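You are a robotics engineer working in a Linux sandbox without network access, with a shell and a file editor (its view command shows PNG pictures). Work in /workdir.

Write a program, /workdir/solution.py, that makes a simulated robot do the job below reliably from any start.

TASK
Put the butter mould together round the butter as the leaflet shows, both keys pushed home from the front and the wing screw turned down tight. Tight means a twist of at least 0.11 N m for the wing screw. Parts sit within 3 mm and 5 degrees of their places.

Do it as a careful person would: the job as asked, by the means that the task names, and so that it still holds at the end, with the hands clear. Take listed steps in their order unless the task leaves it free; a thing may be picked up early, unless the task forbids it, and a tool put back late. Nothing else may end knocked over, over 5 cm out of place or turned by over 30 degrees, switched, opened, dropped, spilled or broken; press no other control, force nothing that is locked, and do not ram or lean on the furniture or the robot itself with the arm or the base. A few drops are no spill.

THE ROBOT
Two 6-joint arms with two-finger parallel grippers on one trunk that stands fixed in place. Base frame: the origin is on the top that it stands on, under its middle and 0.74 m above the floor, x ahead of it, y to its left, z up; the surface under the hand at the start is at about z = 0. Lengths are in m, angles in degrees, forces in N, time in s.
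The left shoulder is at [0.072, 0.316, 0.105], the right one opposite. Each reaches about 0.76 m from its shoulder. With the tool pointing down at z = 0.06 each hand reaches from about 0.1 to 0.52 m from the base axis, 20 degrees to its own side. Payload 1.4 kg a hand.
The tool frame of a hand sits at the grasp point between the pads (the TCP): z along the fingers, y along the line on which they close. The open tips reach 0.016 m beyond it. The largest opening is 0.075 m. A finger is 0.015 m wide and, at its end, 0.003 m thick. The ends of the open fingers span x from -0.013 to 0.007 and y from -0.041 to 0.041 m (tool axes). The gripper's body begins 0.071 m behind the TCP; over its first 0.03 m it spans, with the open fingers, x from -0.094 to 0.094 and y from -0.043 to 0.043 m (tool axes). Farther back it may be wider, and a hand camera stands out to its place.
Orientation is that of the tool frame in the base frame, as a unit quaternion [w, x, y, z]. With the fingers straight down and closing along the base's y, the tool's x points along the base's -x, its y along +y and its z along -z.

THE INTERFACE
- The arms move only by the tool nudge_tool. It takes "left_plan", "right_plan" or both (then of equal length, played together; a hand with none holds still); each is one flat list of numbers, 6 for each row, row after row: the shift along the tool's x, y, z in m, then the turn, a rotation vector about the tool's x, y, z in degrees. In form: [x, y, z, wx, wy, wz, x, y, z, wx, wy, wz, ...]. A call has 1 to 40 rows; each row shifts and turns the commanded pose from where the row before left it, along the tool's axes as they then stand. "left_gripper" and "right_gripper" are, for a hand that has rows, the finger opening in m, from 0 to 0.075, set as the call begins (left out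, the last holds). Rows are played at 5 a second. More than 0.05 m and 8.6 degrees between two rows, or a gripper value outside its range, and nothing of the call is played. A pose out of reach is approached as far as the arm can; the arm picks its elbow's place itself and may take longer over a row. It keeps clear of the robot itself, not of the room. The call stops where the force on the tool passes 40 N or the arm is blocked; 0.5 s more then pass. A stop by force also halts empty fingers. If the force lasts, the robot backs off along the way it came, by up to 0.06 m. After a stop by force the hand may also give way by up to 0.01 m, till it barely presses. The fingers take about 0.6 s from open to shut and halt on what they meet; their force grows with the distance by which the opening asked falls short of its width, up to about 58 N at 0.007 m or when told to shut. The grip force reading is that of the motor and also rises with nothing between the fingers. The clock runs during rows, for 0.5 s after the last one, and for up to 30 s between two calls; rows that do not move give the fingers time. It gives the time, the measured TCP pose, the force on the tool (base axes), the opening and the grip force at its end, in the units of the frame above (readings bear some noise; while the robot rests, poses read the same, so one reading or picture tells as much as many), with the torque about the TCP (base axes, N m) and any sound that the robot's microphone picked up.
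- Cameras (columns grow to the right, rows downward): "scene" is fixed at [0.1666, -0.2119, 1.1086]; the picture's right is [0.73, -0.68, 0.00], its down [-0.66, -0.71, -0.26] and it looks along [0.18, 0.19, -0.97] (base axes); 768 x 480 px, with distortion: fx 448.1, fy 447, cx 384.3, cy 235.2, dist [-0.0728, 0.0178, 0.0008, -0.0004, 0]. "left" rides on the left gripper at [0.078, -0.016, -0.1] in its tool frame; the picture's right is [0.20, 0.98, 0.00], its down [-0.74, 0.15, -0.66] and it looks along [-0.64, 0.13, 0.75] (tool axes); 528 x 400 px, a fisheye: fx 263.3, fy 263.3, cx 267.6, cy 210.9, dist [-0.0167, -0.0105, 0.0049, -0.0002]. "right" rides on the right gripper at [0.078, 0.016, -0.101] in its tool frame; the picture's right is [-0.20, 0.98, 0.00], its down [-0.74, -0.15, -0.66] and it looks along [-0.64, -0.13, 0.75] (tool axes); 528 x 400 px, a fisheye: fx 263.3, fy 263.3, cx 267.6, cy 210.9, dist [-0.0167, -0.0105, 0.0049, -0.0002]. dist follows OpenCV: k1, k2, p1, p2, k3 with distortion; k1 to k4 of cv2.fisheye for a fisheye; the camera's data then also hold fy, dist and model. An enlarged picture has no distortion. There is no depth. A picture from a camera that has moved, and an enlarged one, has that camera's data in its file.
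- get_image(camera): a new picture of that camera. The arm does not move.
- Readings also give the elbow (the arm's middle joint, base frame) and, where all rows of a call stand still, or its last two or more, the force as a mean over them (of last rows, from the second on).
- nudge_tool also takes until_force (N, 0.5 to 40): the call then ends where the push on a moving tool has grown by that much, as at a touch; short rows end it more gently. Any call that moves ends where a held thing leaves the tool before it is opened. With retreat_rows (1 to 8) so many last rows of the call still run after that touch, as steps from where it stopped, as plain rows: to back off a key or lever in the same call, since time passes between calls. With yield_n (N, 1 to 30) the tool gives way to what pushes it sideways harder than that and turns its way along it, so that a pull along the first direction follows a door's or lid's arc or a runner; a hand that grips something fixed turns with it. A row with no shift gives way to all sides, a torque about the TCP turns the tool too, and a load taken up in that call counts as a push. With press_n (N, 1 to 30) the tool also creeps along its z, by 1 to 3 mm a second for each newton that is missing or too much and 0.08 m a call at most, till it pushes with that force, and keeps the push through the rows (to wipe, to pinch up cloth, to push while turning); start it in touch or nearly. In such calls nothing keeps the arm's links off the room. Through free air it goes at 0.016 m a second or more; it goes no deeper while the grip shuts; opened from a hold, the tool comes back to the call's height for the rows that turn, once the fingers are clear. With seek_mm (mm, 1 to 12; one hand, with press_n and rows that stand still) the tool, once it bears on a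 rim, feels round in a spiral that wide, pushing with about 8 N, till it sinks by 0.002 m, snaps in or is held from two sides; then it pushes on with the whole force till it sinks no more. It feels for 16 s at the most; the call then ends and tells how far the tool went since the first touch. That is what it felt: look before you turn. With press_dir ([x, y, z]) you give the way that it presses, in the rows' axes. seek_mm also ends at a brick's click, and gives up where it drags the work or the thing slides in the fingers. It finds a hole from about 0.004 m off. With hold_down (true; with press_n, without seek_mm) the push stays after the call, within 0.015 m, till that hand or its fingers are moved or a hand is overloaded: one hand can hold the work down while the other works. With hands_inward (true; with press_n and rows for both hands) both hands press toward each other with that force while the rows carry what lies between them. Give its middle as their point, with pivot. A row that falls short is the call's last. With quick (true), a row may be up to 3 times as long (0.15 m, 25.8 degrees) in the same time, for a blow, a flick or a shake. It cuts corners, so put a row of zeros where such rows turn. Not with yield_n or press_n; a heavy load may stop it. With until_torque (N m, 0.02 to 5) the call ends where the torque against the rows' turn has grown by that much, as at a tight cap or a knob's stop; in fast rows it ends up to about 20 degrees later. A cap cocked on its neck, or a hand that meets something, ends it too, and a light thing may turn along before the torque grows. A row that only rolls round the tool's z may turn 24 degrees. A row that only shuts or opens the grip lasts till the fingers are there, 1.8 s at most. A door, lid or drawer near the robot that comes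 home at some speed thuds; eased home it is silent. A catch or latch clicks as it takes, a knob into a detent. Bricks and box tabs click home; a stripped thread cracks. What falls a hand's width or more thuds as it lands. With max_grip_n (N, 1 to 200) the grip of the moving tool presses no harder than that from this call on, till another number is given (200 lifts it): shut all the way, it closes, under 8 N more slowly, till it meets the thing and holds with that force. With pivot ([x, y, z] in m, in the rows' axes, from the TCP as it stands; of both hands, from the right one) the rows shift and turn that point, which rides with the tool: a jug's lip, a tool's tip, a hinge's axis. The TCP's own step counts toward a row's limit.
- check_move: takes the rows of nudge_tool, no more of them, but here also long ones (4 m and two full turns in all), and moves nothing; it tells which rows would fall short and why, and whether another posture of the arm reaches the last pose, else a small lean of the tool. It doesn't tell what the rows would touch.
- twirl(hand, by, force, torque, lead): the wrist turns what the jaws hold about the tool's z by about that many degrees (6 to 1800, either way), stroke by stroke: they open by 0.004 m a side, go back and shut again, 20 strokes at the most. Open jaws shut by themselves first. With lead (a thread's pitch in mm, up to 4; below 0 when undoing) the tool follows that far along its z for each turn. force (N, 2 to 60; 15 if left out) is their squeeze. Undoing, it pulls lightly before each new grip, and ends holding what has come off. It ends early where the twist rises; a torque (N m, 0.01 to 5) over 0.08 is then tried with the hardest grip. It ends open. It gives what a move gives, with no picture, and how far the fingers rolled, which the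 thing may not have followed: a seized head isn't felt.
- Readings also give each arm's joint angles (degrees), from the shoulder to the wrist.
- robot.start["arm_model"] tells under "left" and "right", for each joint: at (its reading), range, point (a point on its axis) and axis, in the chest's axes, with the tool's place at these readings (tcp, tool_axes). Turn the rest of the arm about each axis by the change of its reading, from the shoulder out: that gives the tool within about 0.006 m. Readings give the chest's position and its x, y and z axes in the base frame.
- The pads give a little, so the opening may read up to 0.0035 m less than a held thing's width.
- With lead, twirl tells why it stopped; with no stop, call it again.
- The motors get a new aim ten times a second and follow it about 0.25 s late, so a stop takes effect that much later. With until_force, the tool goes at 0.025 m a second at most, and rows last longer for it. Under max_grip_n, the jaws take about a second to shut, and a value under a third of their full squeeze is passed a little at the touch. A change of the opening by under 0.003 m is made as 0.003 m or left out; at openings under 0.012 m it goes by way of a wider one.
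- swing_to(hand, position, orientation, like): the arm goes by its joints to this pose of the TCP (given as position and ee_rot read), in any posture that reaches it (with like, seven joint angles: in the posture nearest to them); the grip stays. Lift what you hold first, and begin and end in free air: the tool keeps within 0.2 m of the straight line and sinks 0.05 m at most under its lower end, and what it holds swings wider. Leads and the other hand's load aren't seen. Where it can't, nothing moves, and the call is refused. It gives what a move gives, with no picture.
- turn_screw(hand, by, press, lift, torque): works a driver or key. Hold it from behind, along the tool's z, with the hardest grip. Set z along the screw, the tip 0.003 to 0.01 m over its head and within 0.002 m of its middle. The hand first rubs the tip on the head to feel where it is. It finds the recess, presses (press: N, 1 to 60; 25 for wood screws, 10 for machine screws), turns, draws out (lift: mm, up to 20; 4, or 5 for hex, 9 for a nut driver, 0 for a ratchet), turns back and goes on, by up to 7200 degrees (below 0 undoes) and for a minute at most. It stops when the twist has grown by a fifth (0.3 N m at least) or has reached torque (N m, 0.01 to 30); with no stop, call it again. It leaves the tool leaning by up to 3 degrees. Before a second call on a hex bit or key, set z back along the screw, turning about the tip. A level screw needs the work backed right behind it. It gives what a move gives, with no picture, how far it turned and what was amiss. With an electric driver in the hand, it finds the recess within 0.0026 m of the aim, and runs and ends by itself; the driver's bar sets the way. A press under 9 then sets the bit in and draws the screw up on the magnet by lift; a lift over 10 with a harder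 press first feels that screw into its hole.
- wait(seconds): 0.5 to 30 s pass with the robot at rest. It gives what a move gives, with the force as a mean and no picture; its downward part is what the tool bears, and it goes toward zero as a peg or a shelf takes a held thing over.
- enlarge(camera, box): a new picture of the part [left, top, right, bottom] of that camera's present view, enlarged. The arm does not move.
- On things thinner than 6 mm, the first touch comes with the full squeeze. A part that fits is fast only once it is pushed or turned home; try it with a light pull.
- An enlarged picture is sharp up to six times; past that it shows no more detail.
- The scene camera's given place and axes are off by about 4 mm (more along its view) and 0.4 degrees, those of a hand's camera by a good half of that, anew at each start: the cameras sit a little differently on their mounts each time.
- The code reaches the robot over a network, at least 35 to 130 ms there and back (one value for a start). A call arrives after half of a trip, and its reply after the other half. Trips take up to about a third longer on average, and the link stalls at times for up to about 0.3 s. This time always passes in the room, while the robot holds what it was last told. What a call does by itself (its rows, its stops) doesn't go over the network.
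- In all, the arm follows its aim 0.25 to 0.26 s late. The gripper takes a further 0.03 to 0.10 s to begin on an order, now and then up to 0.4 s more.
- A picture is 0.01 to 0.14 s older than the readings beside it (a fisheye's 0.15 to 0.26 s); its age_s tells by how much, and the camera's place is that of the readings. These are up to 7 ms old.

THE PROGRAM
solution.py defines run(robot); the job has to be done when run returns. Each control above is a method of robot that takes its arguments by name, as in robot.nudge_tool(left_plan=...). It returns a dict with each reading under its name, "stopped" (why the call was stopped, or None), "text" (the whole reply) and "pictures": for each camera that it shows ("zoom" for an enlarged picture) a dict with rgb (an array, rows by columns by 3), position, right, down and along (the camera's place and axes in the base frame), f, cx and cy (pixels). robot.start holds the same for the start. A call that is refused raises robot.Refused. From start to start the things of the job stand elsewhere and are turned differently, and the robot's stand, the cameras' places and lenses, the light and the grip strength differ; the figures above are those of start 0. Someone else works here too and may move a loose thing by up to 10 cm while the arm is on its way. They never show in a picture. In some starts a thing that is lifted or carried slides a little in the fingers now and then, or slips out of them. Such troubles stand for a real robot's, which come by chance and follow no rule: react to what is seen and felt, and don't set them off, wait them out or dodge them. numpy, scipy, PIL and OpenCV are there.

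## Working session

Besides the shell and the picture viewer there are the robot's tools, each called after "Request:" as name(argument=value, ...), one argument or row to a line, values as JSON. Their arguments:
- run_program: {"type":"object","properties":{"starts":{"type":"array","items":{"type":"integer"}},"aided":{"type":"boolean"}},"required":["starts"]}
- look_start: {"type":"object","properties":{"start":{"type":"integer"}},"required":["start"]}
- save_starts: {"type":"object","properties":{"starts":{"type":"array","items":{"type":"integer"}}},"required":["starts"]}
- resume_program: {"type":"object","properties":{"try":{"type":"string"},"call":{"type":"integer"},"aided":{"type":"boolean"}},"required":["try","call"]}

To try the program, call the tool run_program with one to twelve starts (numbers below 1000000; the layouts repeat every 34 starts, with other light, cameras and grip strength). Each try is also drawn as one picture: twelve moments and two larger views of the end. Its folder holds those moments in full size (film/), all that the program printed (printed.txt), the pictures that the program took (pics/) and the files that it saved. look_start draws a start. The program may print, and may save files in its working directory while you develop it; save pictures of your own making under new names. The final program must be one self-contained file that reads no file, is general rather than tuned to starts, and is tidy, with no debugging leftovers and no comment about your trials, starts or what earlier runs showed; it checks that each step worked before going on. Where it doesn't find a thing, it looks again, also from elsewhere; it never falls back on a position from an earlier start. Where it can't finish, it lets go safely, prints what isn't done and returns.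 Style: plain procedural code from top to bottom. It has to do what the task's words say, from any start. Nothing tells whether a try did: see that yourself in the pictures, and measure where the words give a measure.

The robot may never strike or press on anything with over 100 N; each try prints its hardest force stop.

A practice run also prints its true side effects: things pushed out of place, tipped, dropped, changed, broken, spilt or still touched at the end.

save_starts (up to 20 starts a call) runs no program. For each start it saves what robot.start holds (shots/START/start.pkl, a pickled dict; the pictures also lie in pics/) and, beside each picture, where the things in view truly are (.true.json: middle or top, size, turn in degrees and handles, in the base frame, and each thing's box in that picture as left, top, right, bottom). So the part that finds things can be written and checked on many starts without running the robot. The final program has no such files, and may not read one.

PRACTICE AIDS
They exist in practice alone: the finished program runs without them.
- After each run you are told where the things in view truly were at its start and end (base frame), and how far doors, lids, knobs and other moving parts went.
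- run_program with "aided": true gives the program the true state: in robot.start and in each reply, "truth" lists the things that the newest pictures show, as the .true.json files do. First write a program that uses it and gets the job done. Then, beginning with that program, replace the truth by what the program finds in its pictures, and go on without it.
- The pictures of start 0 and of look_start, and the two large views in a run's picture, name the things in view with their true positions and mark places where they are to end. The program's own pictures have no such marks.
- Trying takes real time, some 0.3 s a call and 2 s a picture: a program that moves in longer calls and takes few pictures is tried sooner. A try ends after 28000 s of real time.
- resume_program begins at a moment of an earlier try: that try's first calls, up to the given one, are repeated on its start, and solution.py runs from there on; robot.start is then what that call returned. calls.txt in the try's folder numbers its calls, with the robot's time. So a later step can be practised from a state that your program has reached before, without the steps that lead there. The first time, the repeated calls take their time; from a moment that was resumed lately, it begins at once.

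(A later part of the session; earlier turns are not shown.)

Request:
run_program(
  starts=[44,53,54,57,36,48,49,50,52,56,55,42],
)

```text
start 44: the program ran to its end; ended at 1596 s after 1278 calls; force stops 0; side effects: none; picture: runs/044_start44/film.png
truly, at the start (base frame, m): mould base middle [0.239, 0.051, 0.078], turned 71.0 degrees; pattern block middle [0.268, -0.186, 0.006], turned 158.0 degrees; block of butter middle [0.423, -0.122, 0.021], turned -86.0 degrees; pressing block middle [0.41, -0.328, 0.017], turned 92.0 degrees; long side middle [0.371, 0.363, 0.037], turned -109.0 degrees; end board middle [0.296, 0.39, 0.033], turned -109.0 degrees; wooden key middle [0.144, -0.233, 0.009], turned 9.0 degrees; long side middle [0.409, 0.35, 0.037], turned -109.0 degrees; end board middle [0.333, 0.377, 0.033], turned -109.0 degrees; wooden key middle [0.209, -0.361, 0.009], turned 150.0 degrees; bridge bar middle [0.522, 0.051, 0.008], turned 95.0 degrees; wing screw middle [0.393, 0.168, 0.013], turned -19.0 degrees; drying block middle [0.372, 0.363, 0.01], turned -109.0 degrees; butter slab middle [0.423, -0.122, 0.003], turned -86.0 degrees; leaflet middle [0.703, -0.256, 0.133], turned -93.0 degrees
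truly, at the end (base frame, m): mould base middle [0.225, 0.062, 0.078], turned 129.0 degrees; pressing block middle [0.226, 0.062, 0.093], turned 129.0 degrees; long side middle [0.201, 0.042, 0.056], turned 129.0 degrees; end board middle [0.191, 0.105, 0.06], turned -141.0 degrees; wooden key middle [0.289, -0.015, 0.142], turned 127.0 degrees; end board middle [0.26, 0.02, 0.06], turned -141.0 degrees; wooden key middle [0.164, 0.141, 0.142], turned 129.0 degrees; bridge bar middle [0.225, 0.062, 0.125], turned 129.0 degrees; wing screw middle [0.225, 0.062, 0.139], turned -174.0 degrees; drying block middle [0.372, 0.363, 0.01], turned -110.0 degrees; butter slab middle [0.423, -0.122, 0.003], turned -86.0 degrees
calls 1279 real s 2644 cpu 185

start 53: the program ran to its end; ended at 574 s after 346 calls; force stops 0; side effects: mould butter broken; picture: runs/044_start53/film.png
truly, at the start (base frame, m): mould base middle [0.461, 0.206, 0.078], turned 5.0 degrees; pattern block middle [0.495, -0.071, 0.006], turned -85.0 degrees; block of butter middle [0.415, -0.13, 0.021], turned 90.0 degrees; pressing block middle [0.479, -0.233, 0.017], turned 171.0 degrees; long side middle [0.4, 0.443, 0.037], turned -115.0 degrees; end board middle [0.328, 0.477, 0.033], turned -115.0 degrees; wooden key middle [0.369, -0.219, 0.009], turned 121.0 degrees; long side middle [0.436, 0.426, 0.037], turned -115.0 degrees; end board middle [0.364, 0.46, 0.033], turned -115.0 degrees; wooden key middle [0.25, -0.235, 0.009], turned -178.0 degrees; bridge bar middle [0.177, 0.006, 0.008], turned 53.0 degrees; wing screw middle [0.474, 0.409, 0.032], turned -115.0 degrees; drying block middle [0.401, 0.443, 0.01], turned -115.0 degrees; butter slab middle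 [0.406, -0.081, 0.003], turned -93.0 degrees; leaflet middle [0.709, -0.11, 0.133], turned -85.0 degrees
truly, at the end (base frame, m): mould base middle [0.295, 0.186, 0.078], turned -73.0 degrees; pattern block middle [0.295, 0.185, 0.038], turned 107.0 degrees; block of butter middle [0.294, 0.183, 0.06], turned 47.0 degrees; pressing block middle [0.479, -0.233, 0.017], turned 171.0 degrees; long side middle [0.4, 0.443, 0.037], turned -115.0 degrees; end board middle [0.328, 0.477, 0.033], turned -115.0 degrees; wooden key middle [0.369, -0.219, 0.009], turned 121.0 degrees; long side middle [0.436, 0.426, 0.037], turned -115.0 degrees; end board middle [0.364, 0.46, 0.033], turned -115.0 degrees; wooden key middle [0.25, -0.235, 0.009], turned -178.0 degrees; bridge bar middle [0.205, -0.004, 0.008], turned 121.0 degrees; wing screw middle [0.474, 0.409, 0.032], turned -115.0 degrees; drying block middle [0.401, 0.443, 0.01], turned -115.0 degrees; butter slab middle [0.407, -0.08, 0.003], turned -92.0 degrees
Stopped because the butter is not where it was. Not done: butter, back side, front side, first end board, second end board, pressing block, bridge bar, first key, second key, wing screw, tightening the wing screw.
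calls 347 real s 807 cpu 117

start 54: the program ran to its end; ended at 1261 s after 1065 calls; force stops 0; side effects: none; picture: runs/044_start54/film.png
truly, at the start (base frame, m): mould base middle [0.446, 0.222, 0.078], turned 177.0 degrees; pattern block middle [0.195, 0.21, 0.006], turned 129.0 degrees; block of butter middle [0.272, -0.099, 0.021], turned 167.0 degrees; pressing block middle [0.412, -0.12, 0.017], turned -144.0 degrees; long side middle [0.411, 0.452, 0.037], turned -114.0 degrees; end board middle [0.338, 0.484, 0.033], turned -114.0 degrees; wooden key middle [0.157, -0.196, 0.009], turned -128.0 degrees; long side middle [0.447, 0.436, 0.037], turned -114.0 degrees; end board middle [0.374, 0.468, 0.033], turned -114.0 degrees; wooden key middle [0.267, -0.26, 0.009], turned 95.0 degrees; bridge bar middle [0.337, 0.044, 0.008], turned 172.0 degrees; wing screw middle [0.486, 0.419, 0.032], turned -114.0 degrees; drying block middle [0.412, 0.451, 0.01], turned -114.0 degrees; butter slab middle [0.291, -0.097, 0.003], turned -95.0 degrees; leaflet middle [0.593, -0.121, 0.133], turned -89.0 degrees
truly, at the end (base frame, m): mould base middle [0.327, 0.263, 0.078], turned 138.0 degrees; pressing block middle [0.327, 0.262, 0.093], turned -42.0 degrees; long side middle [0.305, 0.239, 0.056], turned 138.0 degrees; end board middle [0.285, 0.299, 0.06], turned -132.0 degrees; wooden key middle [0.254, 0.331, 0.142], turned 136.0 degrees; long side middle [0.348, 0.286, 0.056], turned 138.0 degrees; end board middle [0.368, 0.226, 0.06], turned -132.0 degrees; wooden key middle [0.402, 0.196, 0.142], turned 138.0 degrees; bridge bar middle [0.327, 0.262, 0.125], turned 138.0 degrees; wing screw middle [0.327, 0.262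, 0.138], turned -102.0 degrees; drying block middle [0.412, 0.451, 0.01], turned -114.0 degrees; butter slab middle [0.291, -0.097, 0.003], turned -95.0 degrees
calls 1066 real s 2118 cpu 144

start 57: the program ran to its end; ended at 1198 s after 859 calls; force stops 0; side effects: none; picture: runs/044_start57/film.png
truly, at the start (base frame, m): mould base middle [0.426, -0.151, 0.078], turned 89.0 degrees; pattern block middle [0.099, -0.449, 0.006], turned -149.0 degrees; block of butter middle [0.333, -0.378, 0.021], turned -88.0 degrees; pressing block middle [0.458, -0.493, 0.017], turned -5.0 degrees; long side middle [0.362, 0.12, 0.037], turned -83.0 degrees; end board middle [0.282, 0.11, 0.033], turned -83.0 degrees; wooden key middle [0.231, -0.484, 0.009], turned -64.0 degrees; long side middle [0.401, 0.125, 0.037], turned -83.0 degrees; end board middle [0.322, 0.115, 0.033], turned -83.0 degrees; wooden key middle [0.29, -0.561, 0.009], turned -64.0 degrees; bridge bar middle [0.218, -0.133, 0.008], turned -136.0 degrees; wing screw middle [0.443, 0.13, 0.032], turned -83.0 degrees; butter slab middle [0.333, -0.378, 0.003], turned -88.0 degrees; drying block middle [0.363, 0.12, 0.01], turned -83.0 degrees; leaflet middle [0.658, -0.345, 0.133], turned -81.0 degrees
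truly, at the end (base frame, m): mould base middle [0.228, -0.106, 0.078], turned 139.0 degrees; pressing block middle [0.229, -0.106, 0.093], turned 139.0 degrees; long side middle [0.207, -0.13, 0.056], turned -41.0 degrees; end board middle [0.186, -0.07, 0.06], turned 49.0 degrees; wooden key middle [0.154, -0.04, 0.142], turned 139.0 degrees; long side middle [0.249, -0.082, 0.056], turned -41.0 degrees; end board middle [0.27, -0.143, 0.06], turned -131.0 degrees; wooden key middle [0.304, -0.171, 0.142], turned 138.0 degrees; bridge bar middle [0.228, -0.106, 0.125], turned 139.0 degrees; wing screw middle [0.22, -0.106, 0.151], turned -8.0 degrees; butter slab middle [0.333, -0.378, 0.003], turned -88.0 degrees; drying block middle [0.363, 0.12, 0.01], turned -83.0 degrees
Stopped because the screw is not where it was. Not done: tightening the wing screw.
calls 860 real s 1601 cpu 159

start 36: the program ran to its end; ended at 1492 s after 1367 calls; force stops 0; side effects: none; picture: runs/044_start36/film.png
truly, at the start (base frame, m): mould base middle [0.439, 0.104, 0.078], turned -88.0 degrees; pattern block middle [0.189, -0.073, 0.006], turned -22.0 degrees; block of butter middle [0.434, -0.198, 0.021], turned -115.0 degrees; pressing block middle [0.596, 0.067, 0.017], turned 26.0 degrees; long side middle [0.418, 0.413, 0.037], turned -70.0 degrees; end board middle [0.343, 0.385, 0.033], turned -70.0 degrees; wooden key middle [0.287, -0.247, 0.009], turned -102.0 degrees; long side middle [0.455, 0.427, 0.037], turned -70.0 degrees; end board middle [0.38, 0.399, 0.033], turned -70.0 degrees; wooden key middle [0.358, -0.39, 0.009], turned 43.0 degrees; bridge bar middle [0.182, 0.174, 0.008], turned -80.0 degrees; wing screw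 middle [0.495, 0.441, 0.032], turned -70.0 degrees; drying block middle [0.419, 0.413, 0.01], turned -70.0 degrees; butter slab middle [0.446, -0.156, 0.003], turned -103.0 degrees; leaflet middle [0.661, -0.263, 0.133], turned -82.0 degrees
truly, at the end (base frame, m): mould base middle [0.264, 0.103, 0.078], turned -25.0 degrees; block of butter middle [0.263, 0.104, 0.06], turned 155.0 degrees; pressing block middle [0.265, 0.102, 0.093], turned -25.0 degrees; long side middle [0.278, 0.132, 0.056], turned 155.0 degrees; end board middle [0.314, 0.079, 0.06], turned 65.0 degrees; wooden key middle [0.172, 0.143, 0.142], turned -29.0 degrees; long side middle [0.25, 0.074, 0.056], turned 155.0 degrees; end board middle [0.214, 0.126, 0.06], turned 65.0 degrees; wooden key middle [0.353, 0.058, 0.142], turned -24.0 degrees; bridge bar middle [0.264, 0.103, 0.125], turned -25.0 degrees; wing screw middle [0.264, 0.103, 0.138], turned -145.0 degrees; drying block middle [0.419, 0.413, 0.01], turned -70.0 degrees; butter slab middle [0.446, -0.156, 0.003], turned -103.0 degrees
calls 1368 real s 2582 cpu 113

start 48: the program ran to its end; ended at 1157 s after 1001 calls; force stops 0; side effects: none; picture: runs/044_start48/film.png
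truly, at the start (base frame, m): mould base middle [0.464, 0.195, 0.078], turned 20.0 degrees; pattern block middle [0.274, -0.072, 0.006], turned -87.0 degrees; block of butter middle [0.408, -0.049, 0.021], turned -100.0 degrees; pressing block middle [0.414, -0.252, 0.017], turned -153.0 degrees; long side middle [0.343, 0.457, 0.037], turned -99.0 degrees; end board middle [0.264, 0.469, 0.033], turned -99.0 degrees; wooden key middle [0.276, -0.199, 0.009], turned 161.0 degrees; long side middle [0.383, 0.451, 0.037], turned -99.0 degrees; end board middle [0.304, 0.463, 0.033], turned -99.0 degrees; wooden key middle [0.342, -0.335, 0.009], turned 63.0 degrees; bridge bar middle [0.19, 0.1, 0.008], turned 43.0 degrees; wing screw middle [0.424, 0.445, 0.032], turned -99.0 degrees; drying block middle [0.345, 0.457, 0.01], turned -99.0 degrees; leaflet middle [0.625, -0.229, 0.133], turned -99.0 degrees; butter slab middle [0.408, -0.049, 0.003], turned -100.0 degrees
truly, at the end (base frame, m): mould base middle [0.306, 0.172, 0.078], turned -68.0 degrees; block of butter middle [0.306, 0.171, 0.06], turned -68.0 degrees; pressing block middle [0.307, 0.172, 0.093], turned -68.0 degrees; end board middle [0.327, 0.12, 0.06], turned 22.0 degrees; wooden key middle [0.341, 0.079, 0.142], turned -68.0 degrees; long side middle [0.276, 0.159, 0.056], turned 112.0 degrees; end board middle [0.285, 0.222, 0.06], turned -158.0 degrees; bridge bar middle [0.306, 0.172, 0.125], turned 112.0 degrees; wing screw middle [0.306, 0.172, 0.138], turned -129.0 degrees; drying block middle [0.344, 0.457, 0.01], turned -99.0 degrees; butter slab middle [0.408, -0.048, 0.003], turned -100.0 degrees; leaflet middle [0.625, -0.229, 0.133], turned -99.0 degrees
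calls 1002 real s 1954 cpu 94

start 49: the program ran to its end; ended at 1224 s after 1068 calls; force stops 1, the hardest at 40 N; side effects: none; picture: runs/044_start49/film.png
truly, at the start (base frame, m): mould base middle [0.445, 0.181, 0.078], turned -95.0 degrees; pattern block middle [0.231, 0.005, 0.006], turned -111.0 degrees; block of butter middle [0.405, -0.085, 0.021], turned -90.0 degrees; pressing block middle [0.509, -0.141, 0.017], turned 5.0 degrees; long side middle [0.434, 0.45, 0.037], turned -106.0 degrees; end board middle [0.357, 0.471, 0.033], turned -106.0 degrees; wooden key middle [0.237, -0.1, 0.009], turned 75.0 degrees; long side middle [0.473, 0.439, 0.037], turned -106.0 degrees; end board middle [0.396, 0.46, 0.033], turned -106.0 degrees; wooden key middle [0.354, -0.224, 0.009], turned -106.0 degrees; bridge bar middle [0.174, 0.17, 0.008], turned -171.0 degrees; wing screw middle [0.513, 0.427, 0.032], turned -106.0 degrees; drying block middle [0.436, 0.449, 0.01], turned -106.0 degrees; butter slab middle [0.405, -0.085, 0.003], turned -90.0 degrees; leaflet middle [0.686, -0.17, 0.133], turned -87.0 degrees
truly, at the end (base frame, m): mould base middle [0.284, 0.234, 0.078], turned 128.0 degrees; pressing block middle [0.285, 0.234, 0.093], turned -52.0 degrees; long side middle [0.259, 0.214, 0.056], turned 128.0 degrees; end board middle [0.25, 0.277, 0.06], turned -142.0 degrees; wooden key middle [0.224, 0.313, 0.142], turned 128.0 degrees; long side middle [0.309, 0.254, 0.056], turned 128.0 degrees; end board middle [0.317, 0.19, 0.06], turned -142.0 degrees; wooden key middle [0.347, 0.155, 0.142], turned 128.0 degrees; bridge bar middle [0.285, 0.233, 0.125], turned 128.0 degrees; wing screw middle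 [0.285, 0.233, 0.138], turned -83.0 degrees; drying block middle [0.435, 0.449, 0.01], turned -106.0 degrees; butter slab middle [0.405, -0.085, 0.003], turned -90.0 degrees
calls 1069 real s 2060 cpu 97

start 50: the program ran to its end; ended at 1176 s after 1029 calls; force stops 0; side effects: none; picture: runs/044_start50/film.png
truly, at the start (base frame, m): mould base middle [0.385, 0.25, 0.078], turned -92.0 degrees; block of butter middle [0.454, 0.031, 0.021], turned -61.0 degrees; pressing block middle [0.434, -0.139, 0.017], turned 131.0 degrees; long side middle [0.433, 0.53, 0.037], turned -121.0 degrees; end board middle [0.364, 0.571, 0.033], turned -121.0 degrees; wooden key middle [0.319, -0.073, 0.009], turned -162.0 degrees; long side middle [0.468, 0.51, 0.037], turned -121.0 degrees; end board middle [0.399, 0.551, 0.033], turned -121.0 degrees; wooden key middle [0.316, -0.188, 0.009], turned 34.0 degrees; bridge bar middle [0.197, 0.279, 0.008], turned -98.0 degrees; wing screw middle [0.504, 0.489, 0.032], turned -121.0 degrees; drying block middle [0.435, 0.53, 0.01], turned -121.0 degrees; leaflet middle [0.678, -0.122, 0.133], turned -98.0 degrees; butter slab middle [0.454, 0.031, 0.003], turned -61.0 degrees
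truly, at the end (base frame, m): mould base middle [0.364, 0.249, 0.078], turned -110.0 degrees; pressing block middle [0.366, 0.248, 0.093], turned 70.0 degrees; long side middle [0.395, 0.238, 0.056], turned -110.0 degrees; end board middle [0.346, 0.197, 0.06], turned 160.0 degrees; wooden key middle [0.329, 0.156, 0.142], turned -110.0 degrees; long side middle [0.335, 0.26, 0.056], turned 70.0 degrees; end board middle [0.384, 0.301, 0.06], turned 160.0 degrees; wooden key middle [0.398, 0.344, 0.142], turned -110.0 degrees; bridge bar middle [0.365, 0.25, 0.125], turned -110.0 degrees; wing screw middle [0.365, 0.25, 0.138], turned -121.0 degrees; drying block middle [0.439, 0.534, 0.01], turned -120.0 degrees
calls 1030 real s 2067 cpu 135

start 52: the program ran to its end; ended at 1311 s after 977 calls; force stops 0; side effects: none; picture: runs/044_start52/film.png
truly, at the start (base frame, m): mould base middle [0.497, 0.334, 0.078], turned -2.0 degrees; pattern block middle [0.214, 0.036, 0.006], turned 109.0 degrees; block of butter middle [0.377, 0.047, 0.021], turned -80.0 degrees; pressing block middle [0.405, -0.109, 0.017], turned -173.0 degrees; long side middle [0.292, 0.525, 0.037], turned -87.0 degrees; end board middle [0.212, 0.521, 0.033], turned -87.0 degrees; wooden key middle [0.255, -0.058, 0.009], turned -96.0 degrees; long side middle [0.332, 0.526, 0.037], turned -87.0 degrees; end board middle [0.252, 0.523, 0.033], turned -87.0 degrees; wooden key middle [0.289, -0.211, 0.009], turned 54.0 degrees; bridge bar middle [0.204, 0.261, 0.008], turned 118.0 degrees; wing screw middle [0.405, 0.195, 0.013], turned 47.0 degrees; butter slab middle [0.377, 0.047, 0.003], turned -80.0 degrees; leaflet middle [0.585, -0.083, 0.133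], turned -94.0 degrees; drying block middle [0.293, 0.525, 0.01], turned -87.0 degrees
truly, at the end (base frame, m): mould base middle [0.261, 0.279, 0.078], turned 43.0 degrees; pattern block middle [0.261, 0.279, 0.038], turned -137.0 degrees; block of butter middle [0.262, 0.278, 0.06], turned 43.0 degrees; pressing block middle [0.261, 0.281, 0.093], turned -137.0 degrees; long side middle [0.239, 0.303, 0.06], turned -137.0 degrees; end board middle [0.301, 0.317, 0.06], turned 133.0 degrees; wooden key middle [0.255, -0.058, 0.009], turned -96.0 degrees; long side middle [0.283, 0.256, 0.056], turned -137.0 degrees; end board middle [0.221, 0.242, 0.065], turned 133.0 degrees; wooden key middle [0.289, -0.211, 0.009], turned 54.0 degrees; bridge bar middle [0.495, 0.38, 0.008], turned -89.0 degrees; wing screw middle [0.446, 0.182, 0.013], turned 151.0 degrees; drying block middle [0.322, 0.513, 0.01], turned -88.0 degrees; butter slab middle [0.377, 0.047, 0.003], turned -80.0 degrees
Stopped because the base is not where it was. Not done: bridge bar, first key, second key, wing screw, tightening the wing screw.
calls 978 real s 1860 cpu 160

start 56: the program ran to its end; ended at 1803 s after 1391 calls; force stops 0; side effects: none; picture: runs/044_start56/film.png
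truly, at the start (base frame, m): mould base middle [0.517, 0.242, 0.078], turned 1.0 degrees; pattern block middle [0.187, 0.233, 0.006], turned -52.0 degrees; block of butter middle [0.396, -0.098, 0.021], turned -87.0 degrees; pressing block middle [0.539, 0.063, 0.017], turned 92.0 degrees; long side middle [0.311, 0.429, 0.037], turned -89.0 degrees; end board middle [0.231, 0.428, 0.033], turned -89.0 degrees; wooden key middle [0.262, -0.031, 0.009], turned 132.0 degrees; long side middle [0.351, 0.43, 0.037], turned -89.0 degrees; end board middle [0.271, 0.429, 0.033], turned -89.0 degrees; wooden key middle [0.22, -0.166, 0.009], turned 83.0 degrees; bridge bar middle [0.245, 0.09, 0.008], turned -166.0 degrees; wing screw middle [0.442, 0.103, 0.013], turned 110.0 degrees; drying block middle [0.312, 0.429, 0.01], turned -89.0 degrees; butter slab middle [0.396, -0.098, 0.003], turned -87.0 degrees; leaflet middle [0.708, -0.159, 0.133], turned -90.0 degrees
truly, at the end (base frame, m): mould base middle [0.295, 0.168, 0.078], turned 91.0 degrees; pressing block middle [0.294, 0.167, 0.093], turned 91.0 degrees; long side middle [0.263, 0.167, 0.056], turned 91.0 degrees; end board middle [0.294, 0.223, 0.06], turned -180.0 degrees; wooden key middle [0.297, 0.068, 0.142], turned 91.0 degrees; end board middle [0.295, 0.113, 0.06], turned -180.0 degrees; wooden key middle [0.296, 0.268, 0.142], turned 91.0 degrees; bridge bar middle [0.295, 0.169, 0.125], turned 91.0 degrees; wing screw middle [0.295, 0.169, 0.138], turned 30.0 degrees; drying block middle [0.312, 0.429, 0.01], turned -89.0 degrees; butter slab middle [0.396, -0.098, 0.003], turned -87.0 degrees
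calls 1392 real s 2825 cpu 300

start 55: the program ran to its end; ended at 1063 s after 629 calls; force stops 0; side effects: none; picture: runs/044_start55/film.png
truly, at the start (base frame, m): mould base middle [0.425, 0.203, 0.078], turned 179.0 degrees; pattern block middle [0.19, 0.315, 0.006], turned -120.0 degrees; block of butter middle [0.405, 0.015, 0.021], turned -90.0 degrees; pressing block middle [0.532, 0.065, 0.017], turned -144.0 degrees; long side middle [0.352, 0.549, 0.037], turned -107.0 degrees; end board middle [0.275, 0.573, 0.033], turned -107.0 degrees; wooden key middle [0.306, 0.046, 0.009], turned 80.0 degrees; long side middle [0.39, 0.537, 0.037], turned -107.0 degrees; end board middle [0.314, 0.561, 0.033], turned -107.0 degrees; wooden key middle [0.336, -0.151, 0.009], turned 103.0 degrees; bridge bar middle [0.561, 0.374, 0.008], turned 178.0 degrees; wing screw middle [0.43, 0.524, 0.032], turned -107.0 degrees; drying block middle [0.353, 0.548, 0.01], turned -107.0 degrees; butter slab middle [0.405, 0.015, 0.003], turned -90.0 degrees; leaflet middle [0.716, -0.063, 0.133], turned -89.0 degrees
truly, at the end (base frame, m): mould base middle [0.3, 0.232, 0.078], turned 42.0 degrees; pattern block middle [0.3, 0.232, 0.038], turned 42.0 degrees; block of butter middle [0.299, 0.231, 0.06], turned 43.0 degrees; pressing block middle [0.532, 0.065, 0.017], turned -144.0 degrees; long side middle [0.278, 0.256, 0.056], turned -138.0 degrees; end board middle [0.275, 0.573, 0.033], turned -107.0 degrees; wooden key middle [0.306, 0.046, 0.009], turned 80.0 degrees; long side middle [0.39, 0.537, 0.037], turned -107.0 degrees; end board middle [0.314, 0.561, 0.033], turned -107.0 degrees; wooden key middle [0.336, -0.151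, 0.009], turned 103.0 degrees; bridge bar middle [0.561, 0.374, 0.008], turned 178.0 degrees; wing screw middle [0.43, 0.524, 0.032], turned -107.0 degrees; drying block middle [0.353, 0.548, 0.01], turned -107.0 degrees
Stopped because the side cannot be found. Not done: front side, first end board, second end board, pressing block, bridge bar, first key, second key, wing screw, tightening the wing screw.
calls 630 real s 1335 cpu 208

start 42: the program ran to its end; ended at 1478 s after 1244 calls; force stops 0; side effects: none; picture: runs/044_start42/film.png
truly, at the start (base frame, m): mould base middle [0.42, 0.253, 0.078], turned -99.0 degrees; pattern block middle [0.524, -0.011, 0.006], turned -115.0 degrees; block of butter middle [0.393, -0.004, 0.021], turned -68.0 degrees; pressing block middle [0.623, 0.211, 0.017], turned 6.0 degrees; long side middle [0.391, 0.543, 0.037], turned -120.0 degrees; end board middle [0.322, 0.583, 0.033], turned -120.0 degrees; wooden key middle [0.367, -0.18, 0.009], turned 161.0 degrees; long side middle [0.426, 0.523, 0.037], turned -120.0 degrees; end board middle [0.357, 0.563, 0.033], turned -120.0 degrees; wooden key middle [0.362, -0.25, 0.009], turned -172.0 degrees; bridge bar middle [0.256, 0.266, 0.008], turned -81.0 degrees; wing screw middle [0.463, 0.502, 0.032], turned -120.0 degrees; drying block middle [0.393, 0.542, 0.01], turned -120.0 degrees; butter slab middle [0.393, -0.004, 0.003], turned -68.0 degrees; leaflet middle [0.717, -0.087, 0.133], turned -91.0 degrees
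truly, at the end (base frame, m): mould base middle [0.329, 0.26, 0.078], turned -60.0 degrees; pressing block middle [0.329, 0.259, 0.093], turned -60.0 degrees; long side middle [0.356, 0.276, 0.056], turned 120.0 degrees; end board middle [0.356, 0.212, 0.06], turned -150.0 degrees; wooden key middle [0.277, 0.346, 0.142], turned -60.0 degrees; long side middle [0.301, 0.244, 0.056], turned 120.0 degrees; end board middle [0.301, 0.307, 0.06], turned -149.0 degrees; wooden key middle [0.378, 0.173, 0.142], turned -60.0 degrees; bridge bar middle [0.329, 0.261, 0.125], turned -60.0 degrees; wing screw middle [0.329, 0.261, 0.138], turned -90.0 degrees; drying block middle [0.393, 0.542, 0.01], turned -120.0 degrees
calls 1245 real s 2451 cpu 173
```

```bash
cd /workdir; for s in 44 54 36 48 49 50 56 42; do echo "== $s"; grep -E "TROUBLE|STOPPED|SOUND|push |hand_over|wriggle" runs/044_start$s/trace.txt | cut -c1-125; done
```

```text
== 44
  38 push key (146.1,-233.9,0.0,8.5)
 113 STOPPED stopped in row 4 (right hand): the held thing left the tool; the commanded pose is now the measured one
 114 TROUBLE play the right arm stopped: stopped in row 4 (right hand): the held thing left the tool; the commanded pose is n
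 202 STOPPED stopped in row 3 (right hand): the held thing left the tool; the commanded pose is now the measured one
 203 TROUBLE play the right arm stopped: stopped in row 3 (right hand): the held thing left the tool; the commanded pose is n
 870   wriggle True
 889 TROUBLE fit_part the screw is not where it was
== 54
  38 push key (144.4,-199.1,0.0,-129.5)
 107 STOPPED stopped in row 3 (left hand): the held thing left the tool; the commanded pose is now the measured one
 108 TROUBLE play the left arm stopped: stopped in row 3 (left hand): the held thing left the tool; the commanded pose is now
 230 STOPPED stopped in row 1 (left hand): the held thing left the tool; the commanded pose is now the measured one
 231 STOPPED stopped (left hand): the held thing left the tool; the commanded pose is now the measured one
 231 TROUBLE play the left arm stopped: stopped in row 1 (left hand): the held thing left the tool; the commanded pose is now
 747   wriggle True
== 36
 178 STOPPED stopped in row 1 (right hand): the held thing left the tool; the commanded pose is now the measured one
 179 STOPPED stopped (right hand): the held thing left the tool; the commanded pose is now the measured one
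 179 TROUBLE play the right arm stopped: stopped in row 1 (right hand): the held thing left the tool; the commanded pose is n
 823 TROUBLE insert the second key does not go in
 958 TROUBLE insert the second key does not go in
== 48
== 49
  62 STOPPED stopped (right hand): the force on the tool passed its limit at 40 N (the readings are from after the stop); the
  69 TROUBLE play the right arm stopped: right hand out of reach, approached as far as the arm can
 748   wriggle True
== 50
 375 STOPPED stopped in row 3 (left hand): the held thing left the tool; the commanded pose is now the measured one
 376 TROUBLE play the left arm stopped: stopped in row 3 (left hand): the held thing left the tool; the commanded pose is now
== 56
  63 push pattern (171.0,239.6,0.0,129.2)
  76 TROUBLE push the pattern is not where it was
 104 push pattern (137.6,296.3,0.0,129.4)
 149 push pattern (116.0,206.0,0.0,115.7)
 191 push pattern (109.9,187.6,0.0,103.6)
 463 STOPPED stopped in row 4 (left hand): the held thing left the tool; the commanded pose is now the measured one
 464 TROUBLE play the left arm stopped: stopped in row 4 (left hand): the held thing left the tool; the commanded pose is now
 507   wriggle True
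 715 STOPPED stopped in row 29 (left hand): the held thing left the tool; the commanded pose is now the measured one
 716 TROUBLE play the left arm stopped: stopped in row 29 (left hand): the held thing left the tool; the commanded pose is no
 854 TROUBLE fit_part the first key does not sit in its place
1053   wriggle True
== 42
  95 TROUBLE pick the pattern is not where it was
 360   wriggle False
 373 TROUBLE fit_part the front side does not sit in its place
 545 STOPPED stopped in row 17 (left hand): the held thing left the tool; the commanded pose is now the measured one
 546 TROUBLE play the left arm stopped: stopped in row 17 (left hand): the held thing left the tool; the commanded pose is no
 584 hand_over left
 943 TROUBLE tighten the wing screw binds before it is down
```

```bash
cd /workdir; awk '/STEP butter/{f=1} f' runs/044_start53/trace.txt | cut -c1-150 | head -50
```

```text
 173 STEP butter
 173 pick right butter (421.7,-131.1,5.0,89.7) grip [ 0.  0. 23.] tilt -35 lean 0  up [0. 0. 1.]
 179   look r butter m0.85/271 w0.82 shift [-2.8  0.1  2.5]
 182   look r butter m0.82/272 w0.75 shift [-2.2 -1.3  0.6]
 185   look r butter m0.84/273 w0.78 shift [-1.  -0.4  0.2]
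 188 TROUBLE shut the right fingers shut to 43 mm on a thing of 50 mm
 188 STEP recover
 190 STEP butter+
 190 pick right butter (423.4,-128.8,5.0,90.5) grip [ 0.  0. 23.] tilt -35 lean 0  up [0. 0. 1.]
 194   again r 0.57 w0.15
 196   again r 0.63 w0.18
 198   look r butter m0.62/279 w0.17 shift [-6.2  1.4 15. ]
 198 TROUBLE pick the butter is not where it was
 198 STEP recover+
 200 found_at_home False
 216   fallen_near butter [ 428. -125.   25.] 0.13 (417.7,-129.7,31.8,89.5) [-0.01  0.31 -0.95] m0.72/244 gain 0.47
 228   fallen_near butter [ 423. -130.   16.] 0.07 (429.6,-129.6,-3.3,89.5) [-0.01 -0.29  0.96] m0.70/397 gain 0.49
 228   settled (429.6,-129.6,12.8,89.5) [-0.01 -0.29  0.96] False
 228 STEP butter++
 228 pick right butter (429.6,-129.6,12.8,89.5) grip [ 0.  0. 28.] tilt -35 lean 0  up [-0.01 -0.29  0.96]
 232   again r 0.52 w0.31
 234   again r 0.54 w0.36
 236   look r butter m0.55/228 w0.36 shift [ 0.3  5.3 14.1]
 239   again r 0.50 w0.38
 241   again r 0.50 w0.37
 243   look r butter m0.50/248 w0.38 shift [-3.8 -1.5  1.5]
 246   again r 0.50 w0.36
 248   again r 0.51 w0.39
 250   look r butter m0.51/250 w0.40 shift [-1.2 -0.4 -0. ]
 253   gap 48.0
 257   look r | load m0.86/248 slip [ -1.8  -0.2 -10.3] [-0.  -3.7  0.1]
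 257 set_down (304.6,188.2,43.9,46.1)
 261   look r base m0.76/1576 w0.75 shift [ 0.5 -0.7 -8.1] | load m0.80/241 slip [-2.6  0.2 -9.9] [ 0.  -3.7 -0.1]
 266 pick left butter (303.7,184.8,43.9,46.3) grip [13.  0. 31.] tilt -3 lean 0  up [0. 0. 1.]
 272   look l butter m0.49/256 w0.75 shift [-3.5 -0.1  0. ] at (5.1,-1.2,43.9,120.2)
 272 TROUBLE pick the butter is not where it was
 272 STEP recover++
 274 inspect butter
 278   look l butter m0.51/225 w0.73 shift [ 1.8 -3.1  0.1] at (5.4,-1.2,43.9,120.1)
 278 found_at_home False
 292   fallen_near butter [305. 182.  25.] 0.13 (304.6,186.2,72.6,-133.5) [ 0.04 -0.05 -1.  ] m0.60/239 gain 0.54
 308   fallen_near butter [305. 185.  57.] 0.07 (305.2,185.4,71.6,-133.2) [-0.    0.02 -1.  ] m0.61/377 gain 0.59
 308   settled (305.0,185.6,39.4,-133.2) [-0. -0.  1.] base
 308 STEP butter+++
 308 pick left butter (305.0,185.6,39.4,-133.2) grip [13.  0. 31.] tilt -3 lean 0  up [-0. -0.  1.]
 314   look l butter m0.49/257 w0.74 shift [ 2.2  5.8 -0.5] at (-0.9,-2.3,39.4,-59.7)
 314 TROUBLE pick the butter is not where it was
 314 STEP recover+++
 316 inspect butter
 322   look r butter m0.59/168 w0.75 shift [-0.4 -2.  -4.6] at (0.0,2.0,39.4,-60.7)
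```

```bash
cd /workdir; ls; ls s w; wc -l s/*.py; ls runs | tail -30
```

```text
__pycache__
mk
mkr
pics
runs
s
s_031
s_036
s_040
s_044
shots
sl
solution.py
start0
tr
w
s:
a_geo.py
b_shapes.py
c_vision.py
d_find.py
d_tumbled.py
e_clear.py
f_arm.py
g_survey.py
h_look.py
i_plan.py
j_moves.py
k_recover.py
y_run.py
z_log.py

w:
a.png
b.png
bundle.pkl
bundle.py
bundle2.pkl
calls.py
cj.py
dims.py
dv.py
e1.py
e10.py
e11.py
e2.py
e3.py
e4.py
e5.py
e6.py
e7.py
e8.py
e9.py
ed.py
env.py
exp1.py
exp2.py
exp3.py
falls.py
init005.pkl
k0.py
kin0.py
l1.pkl
l2.pkl
lay.py
o1
o1.txt
o2
o2.txt
probe2.pkl
probe_a.py
raw.py
show.py
show2.py
t.py
t1.py
t10.py
t11.py
t12.py
t13.py
t14.py
t15.py
t16.py
t2.py
t20.py
t21.py
t22.py
t23.py
t24.py
t25.py
t26.py
t27.py
t28.py
t29.py
t3.py
t30.py
t31.py
t32.py
t33.py
t34.py
t35.py
t36.py
t37.py
t38.py
t39.py
t4.py
t40.py
t41.py
t42.py
t43.py
t44.py
t45.py
t46.py
t47.py
t48.py
t49.py
t5.py
t50.py
t51.py
t52.py
t53.py
t54.py
t55.py
t56.py
t57.py
t58.py
t6.py
t7.py
t8.py
t9.py
ut.py
v0.py
v1.py
x1.py
x2.py
x3.py
x4.py
x5.py
x6.py
x_drop.py
x_one.py
z2.png
z3.png
z4.png
z5.png
   135 s/a_geo.py
   167 s/b_shapes.py
   243 s/c_vision.py
   133 s/d_find.py
    81 s/d_tumbled.py
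   167 s/e_clear.py
   226 s/f_arm.py
   155 s/g_survey.py
   157 s/h_look.py
   328 s/i_plan.py
   457 s/j_moves.py
   188 s/k_recover.py
    42 s/y_run.py
   121 s/z_log.py
  2600 total
037_start10
038_start16
039_start16
040_start0
040_start1
040_start10
040_start14
040_start15
040_start18
040_start2
040_start22
040_start3
040_start4
040_start6
040_start9
041_start3
042_start14
043_start15
044_start36
044_start42
044_start44
044_start48
044_start49
044_start50
044_start52
044_start53
044_start54
044_start55
044_start56
044_start57
```

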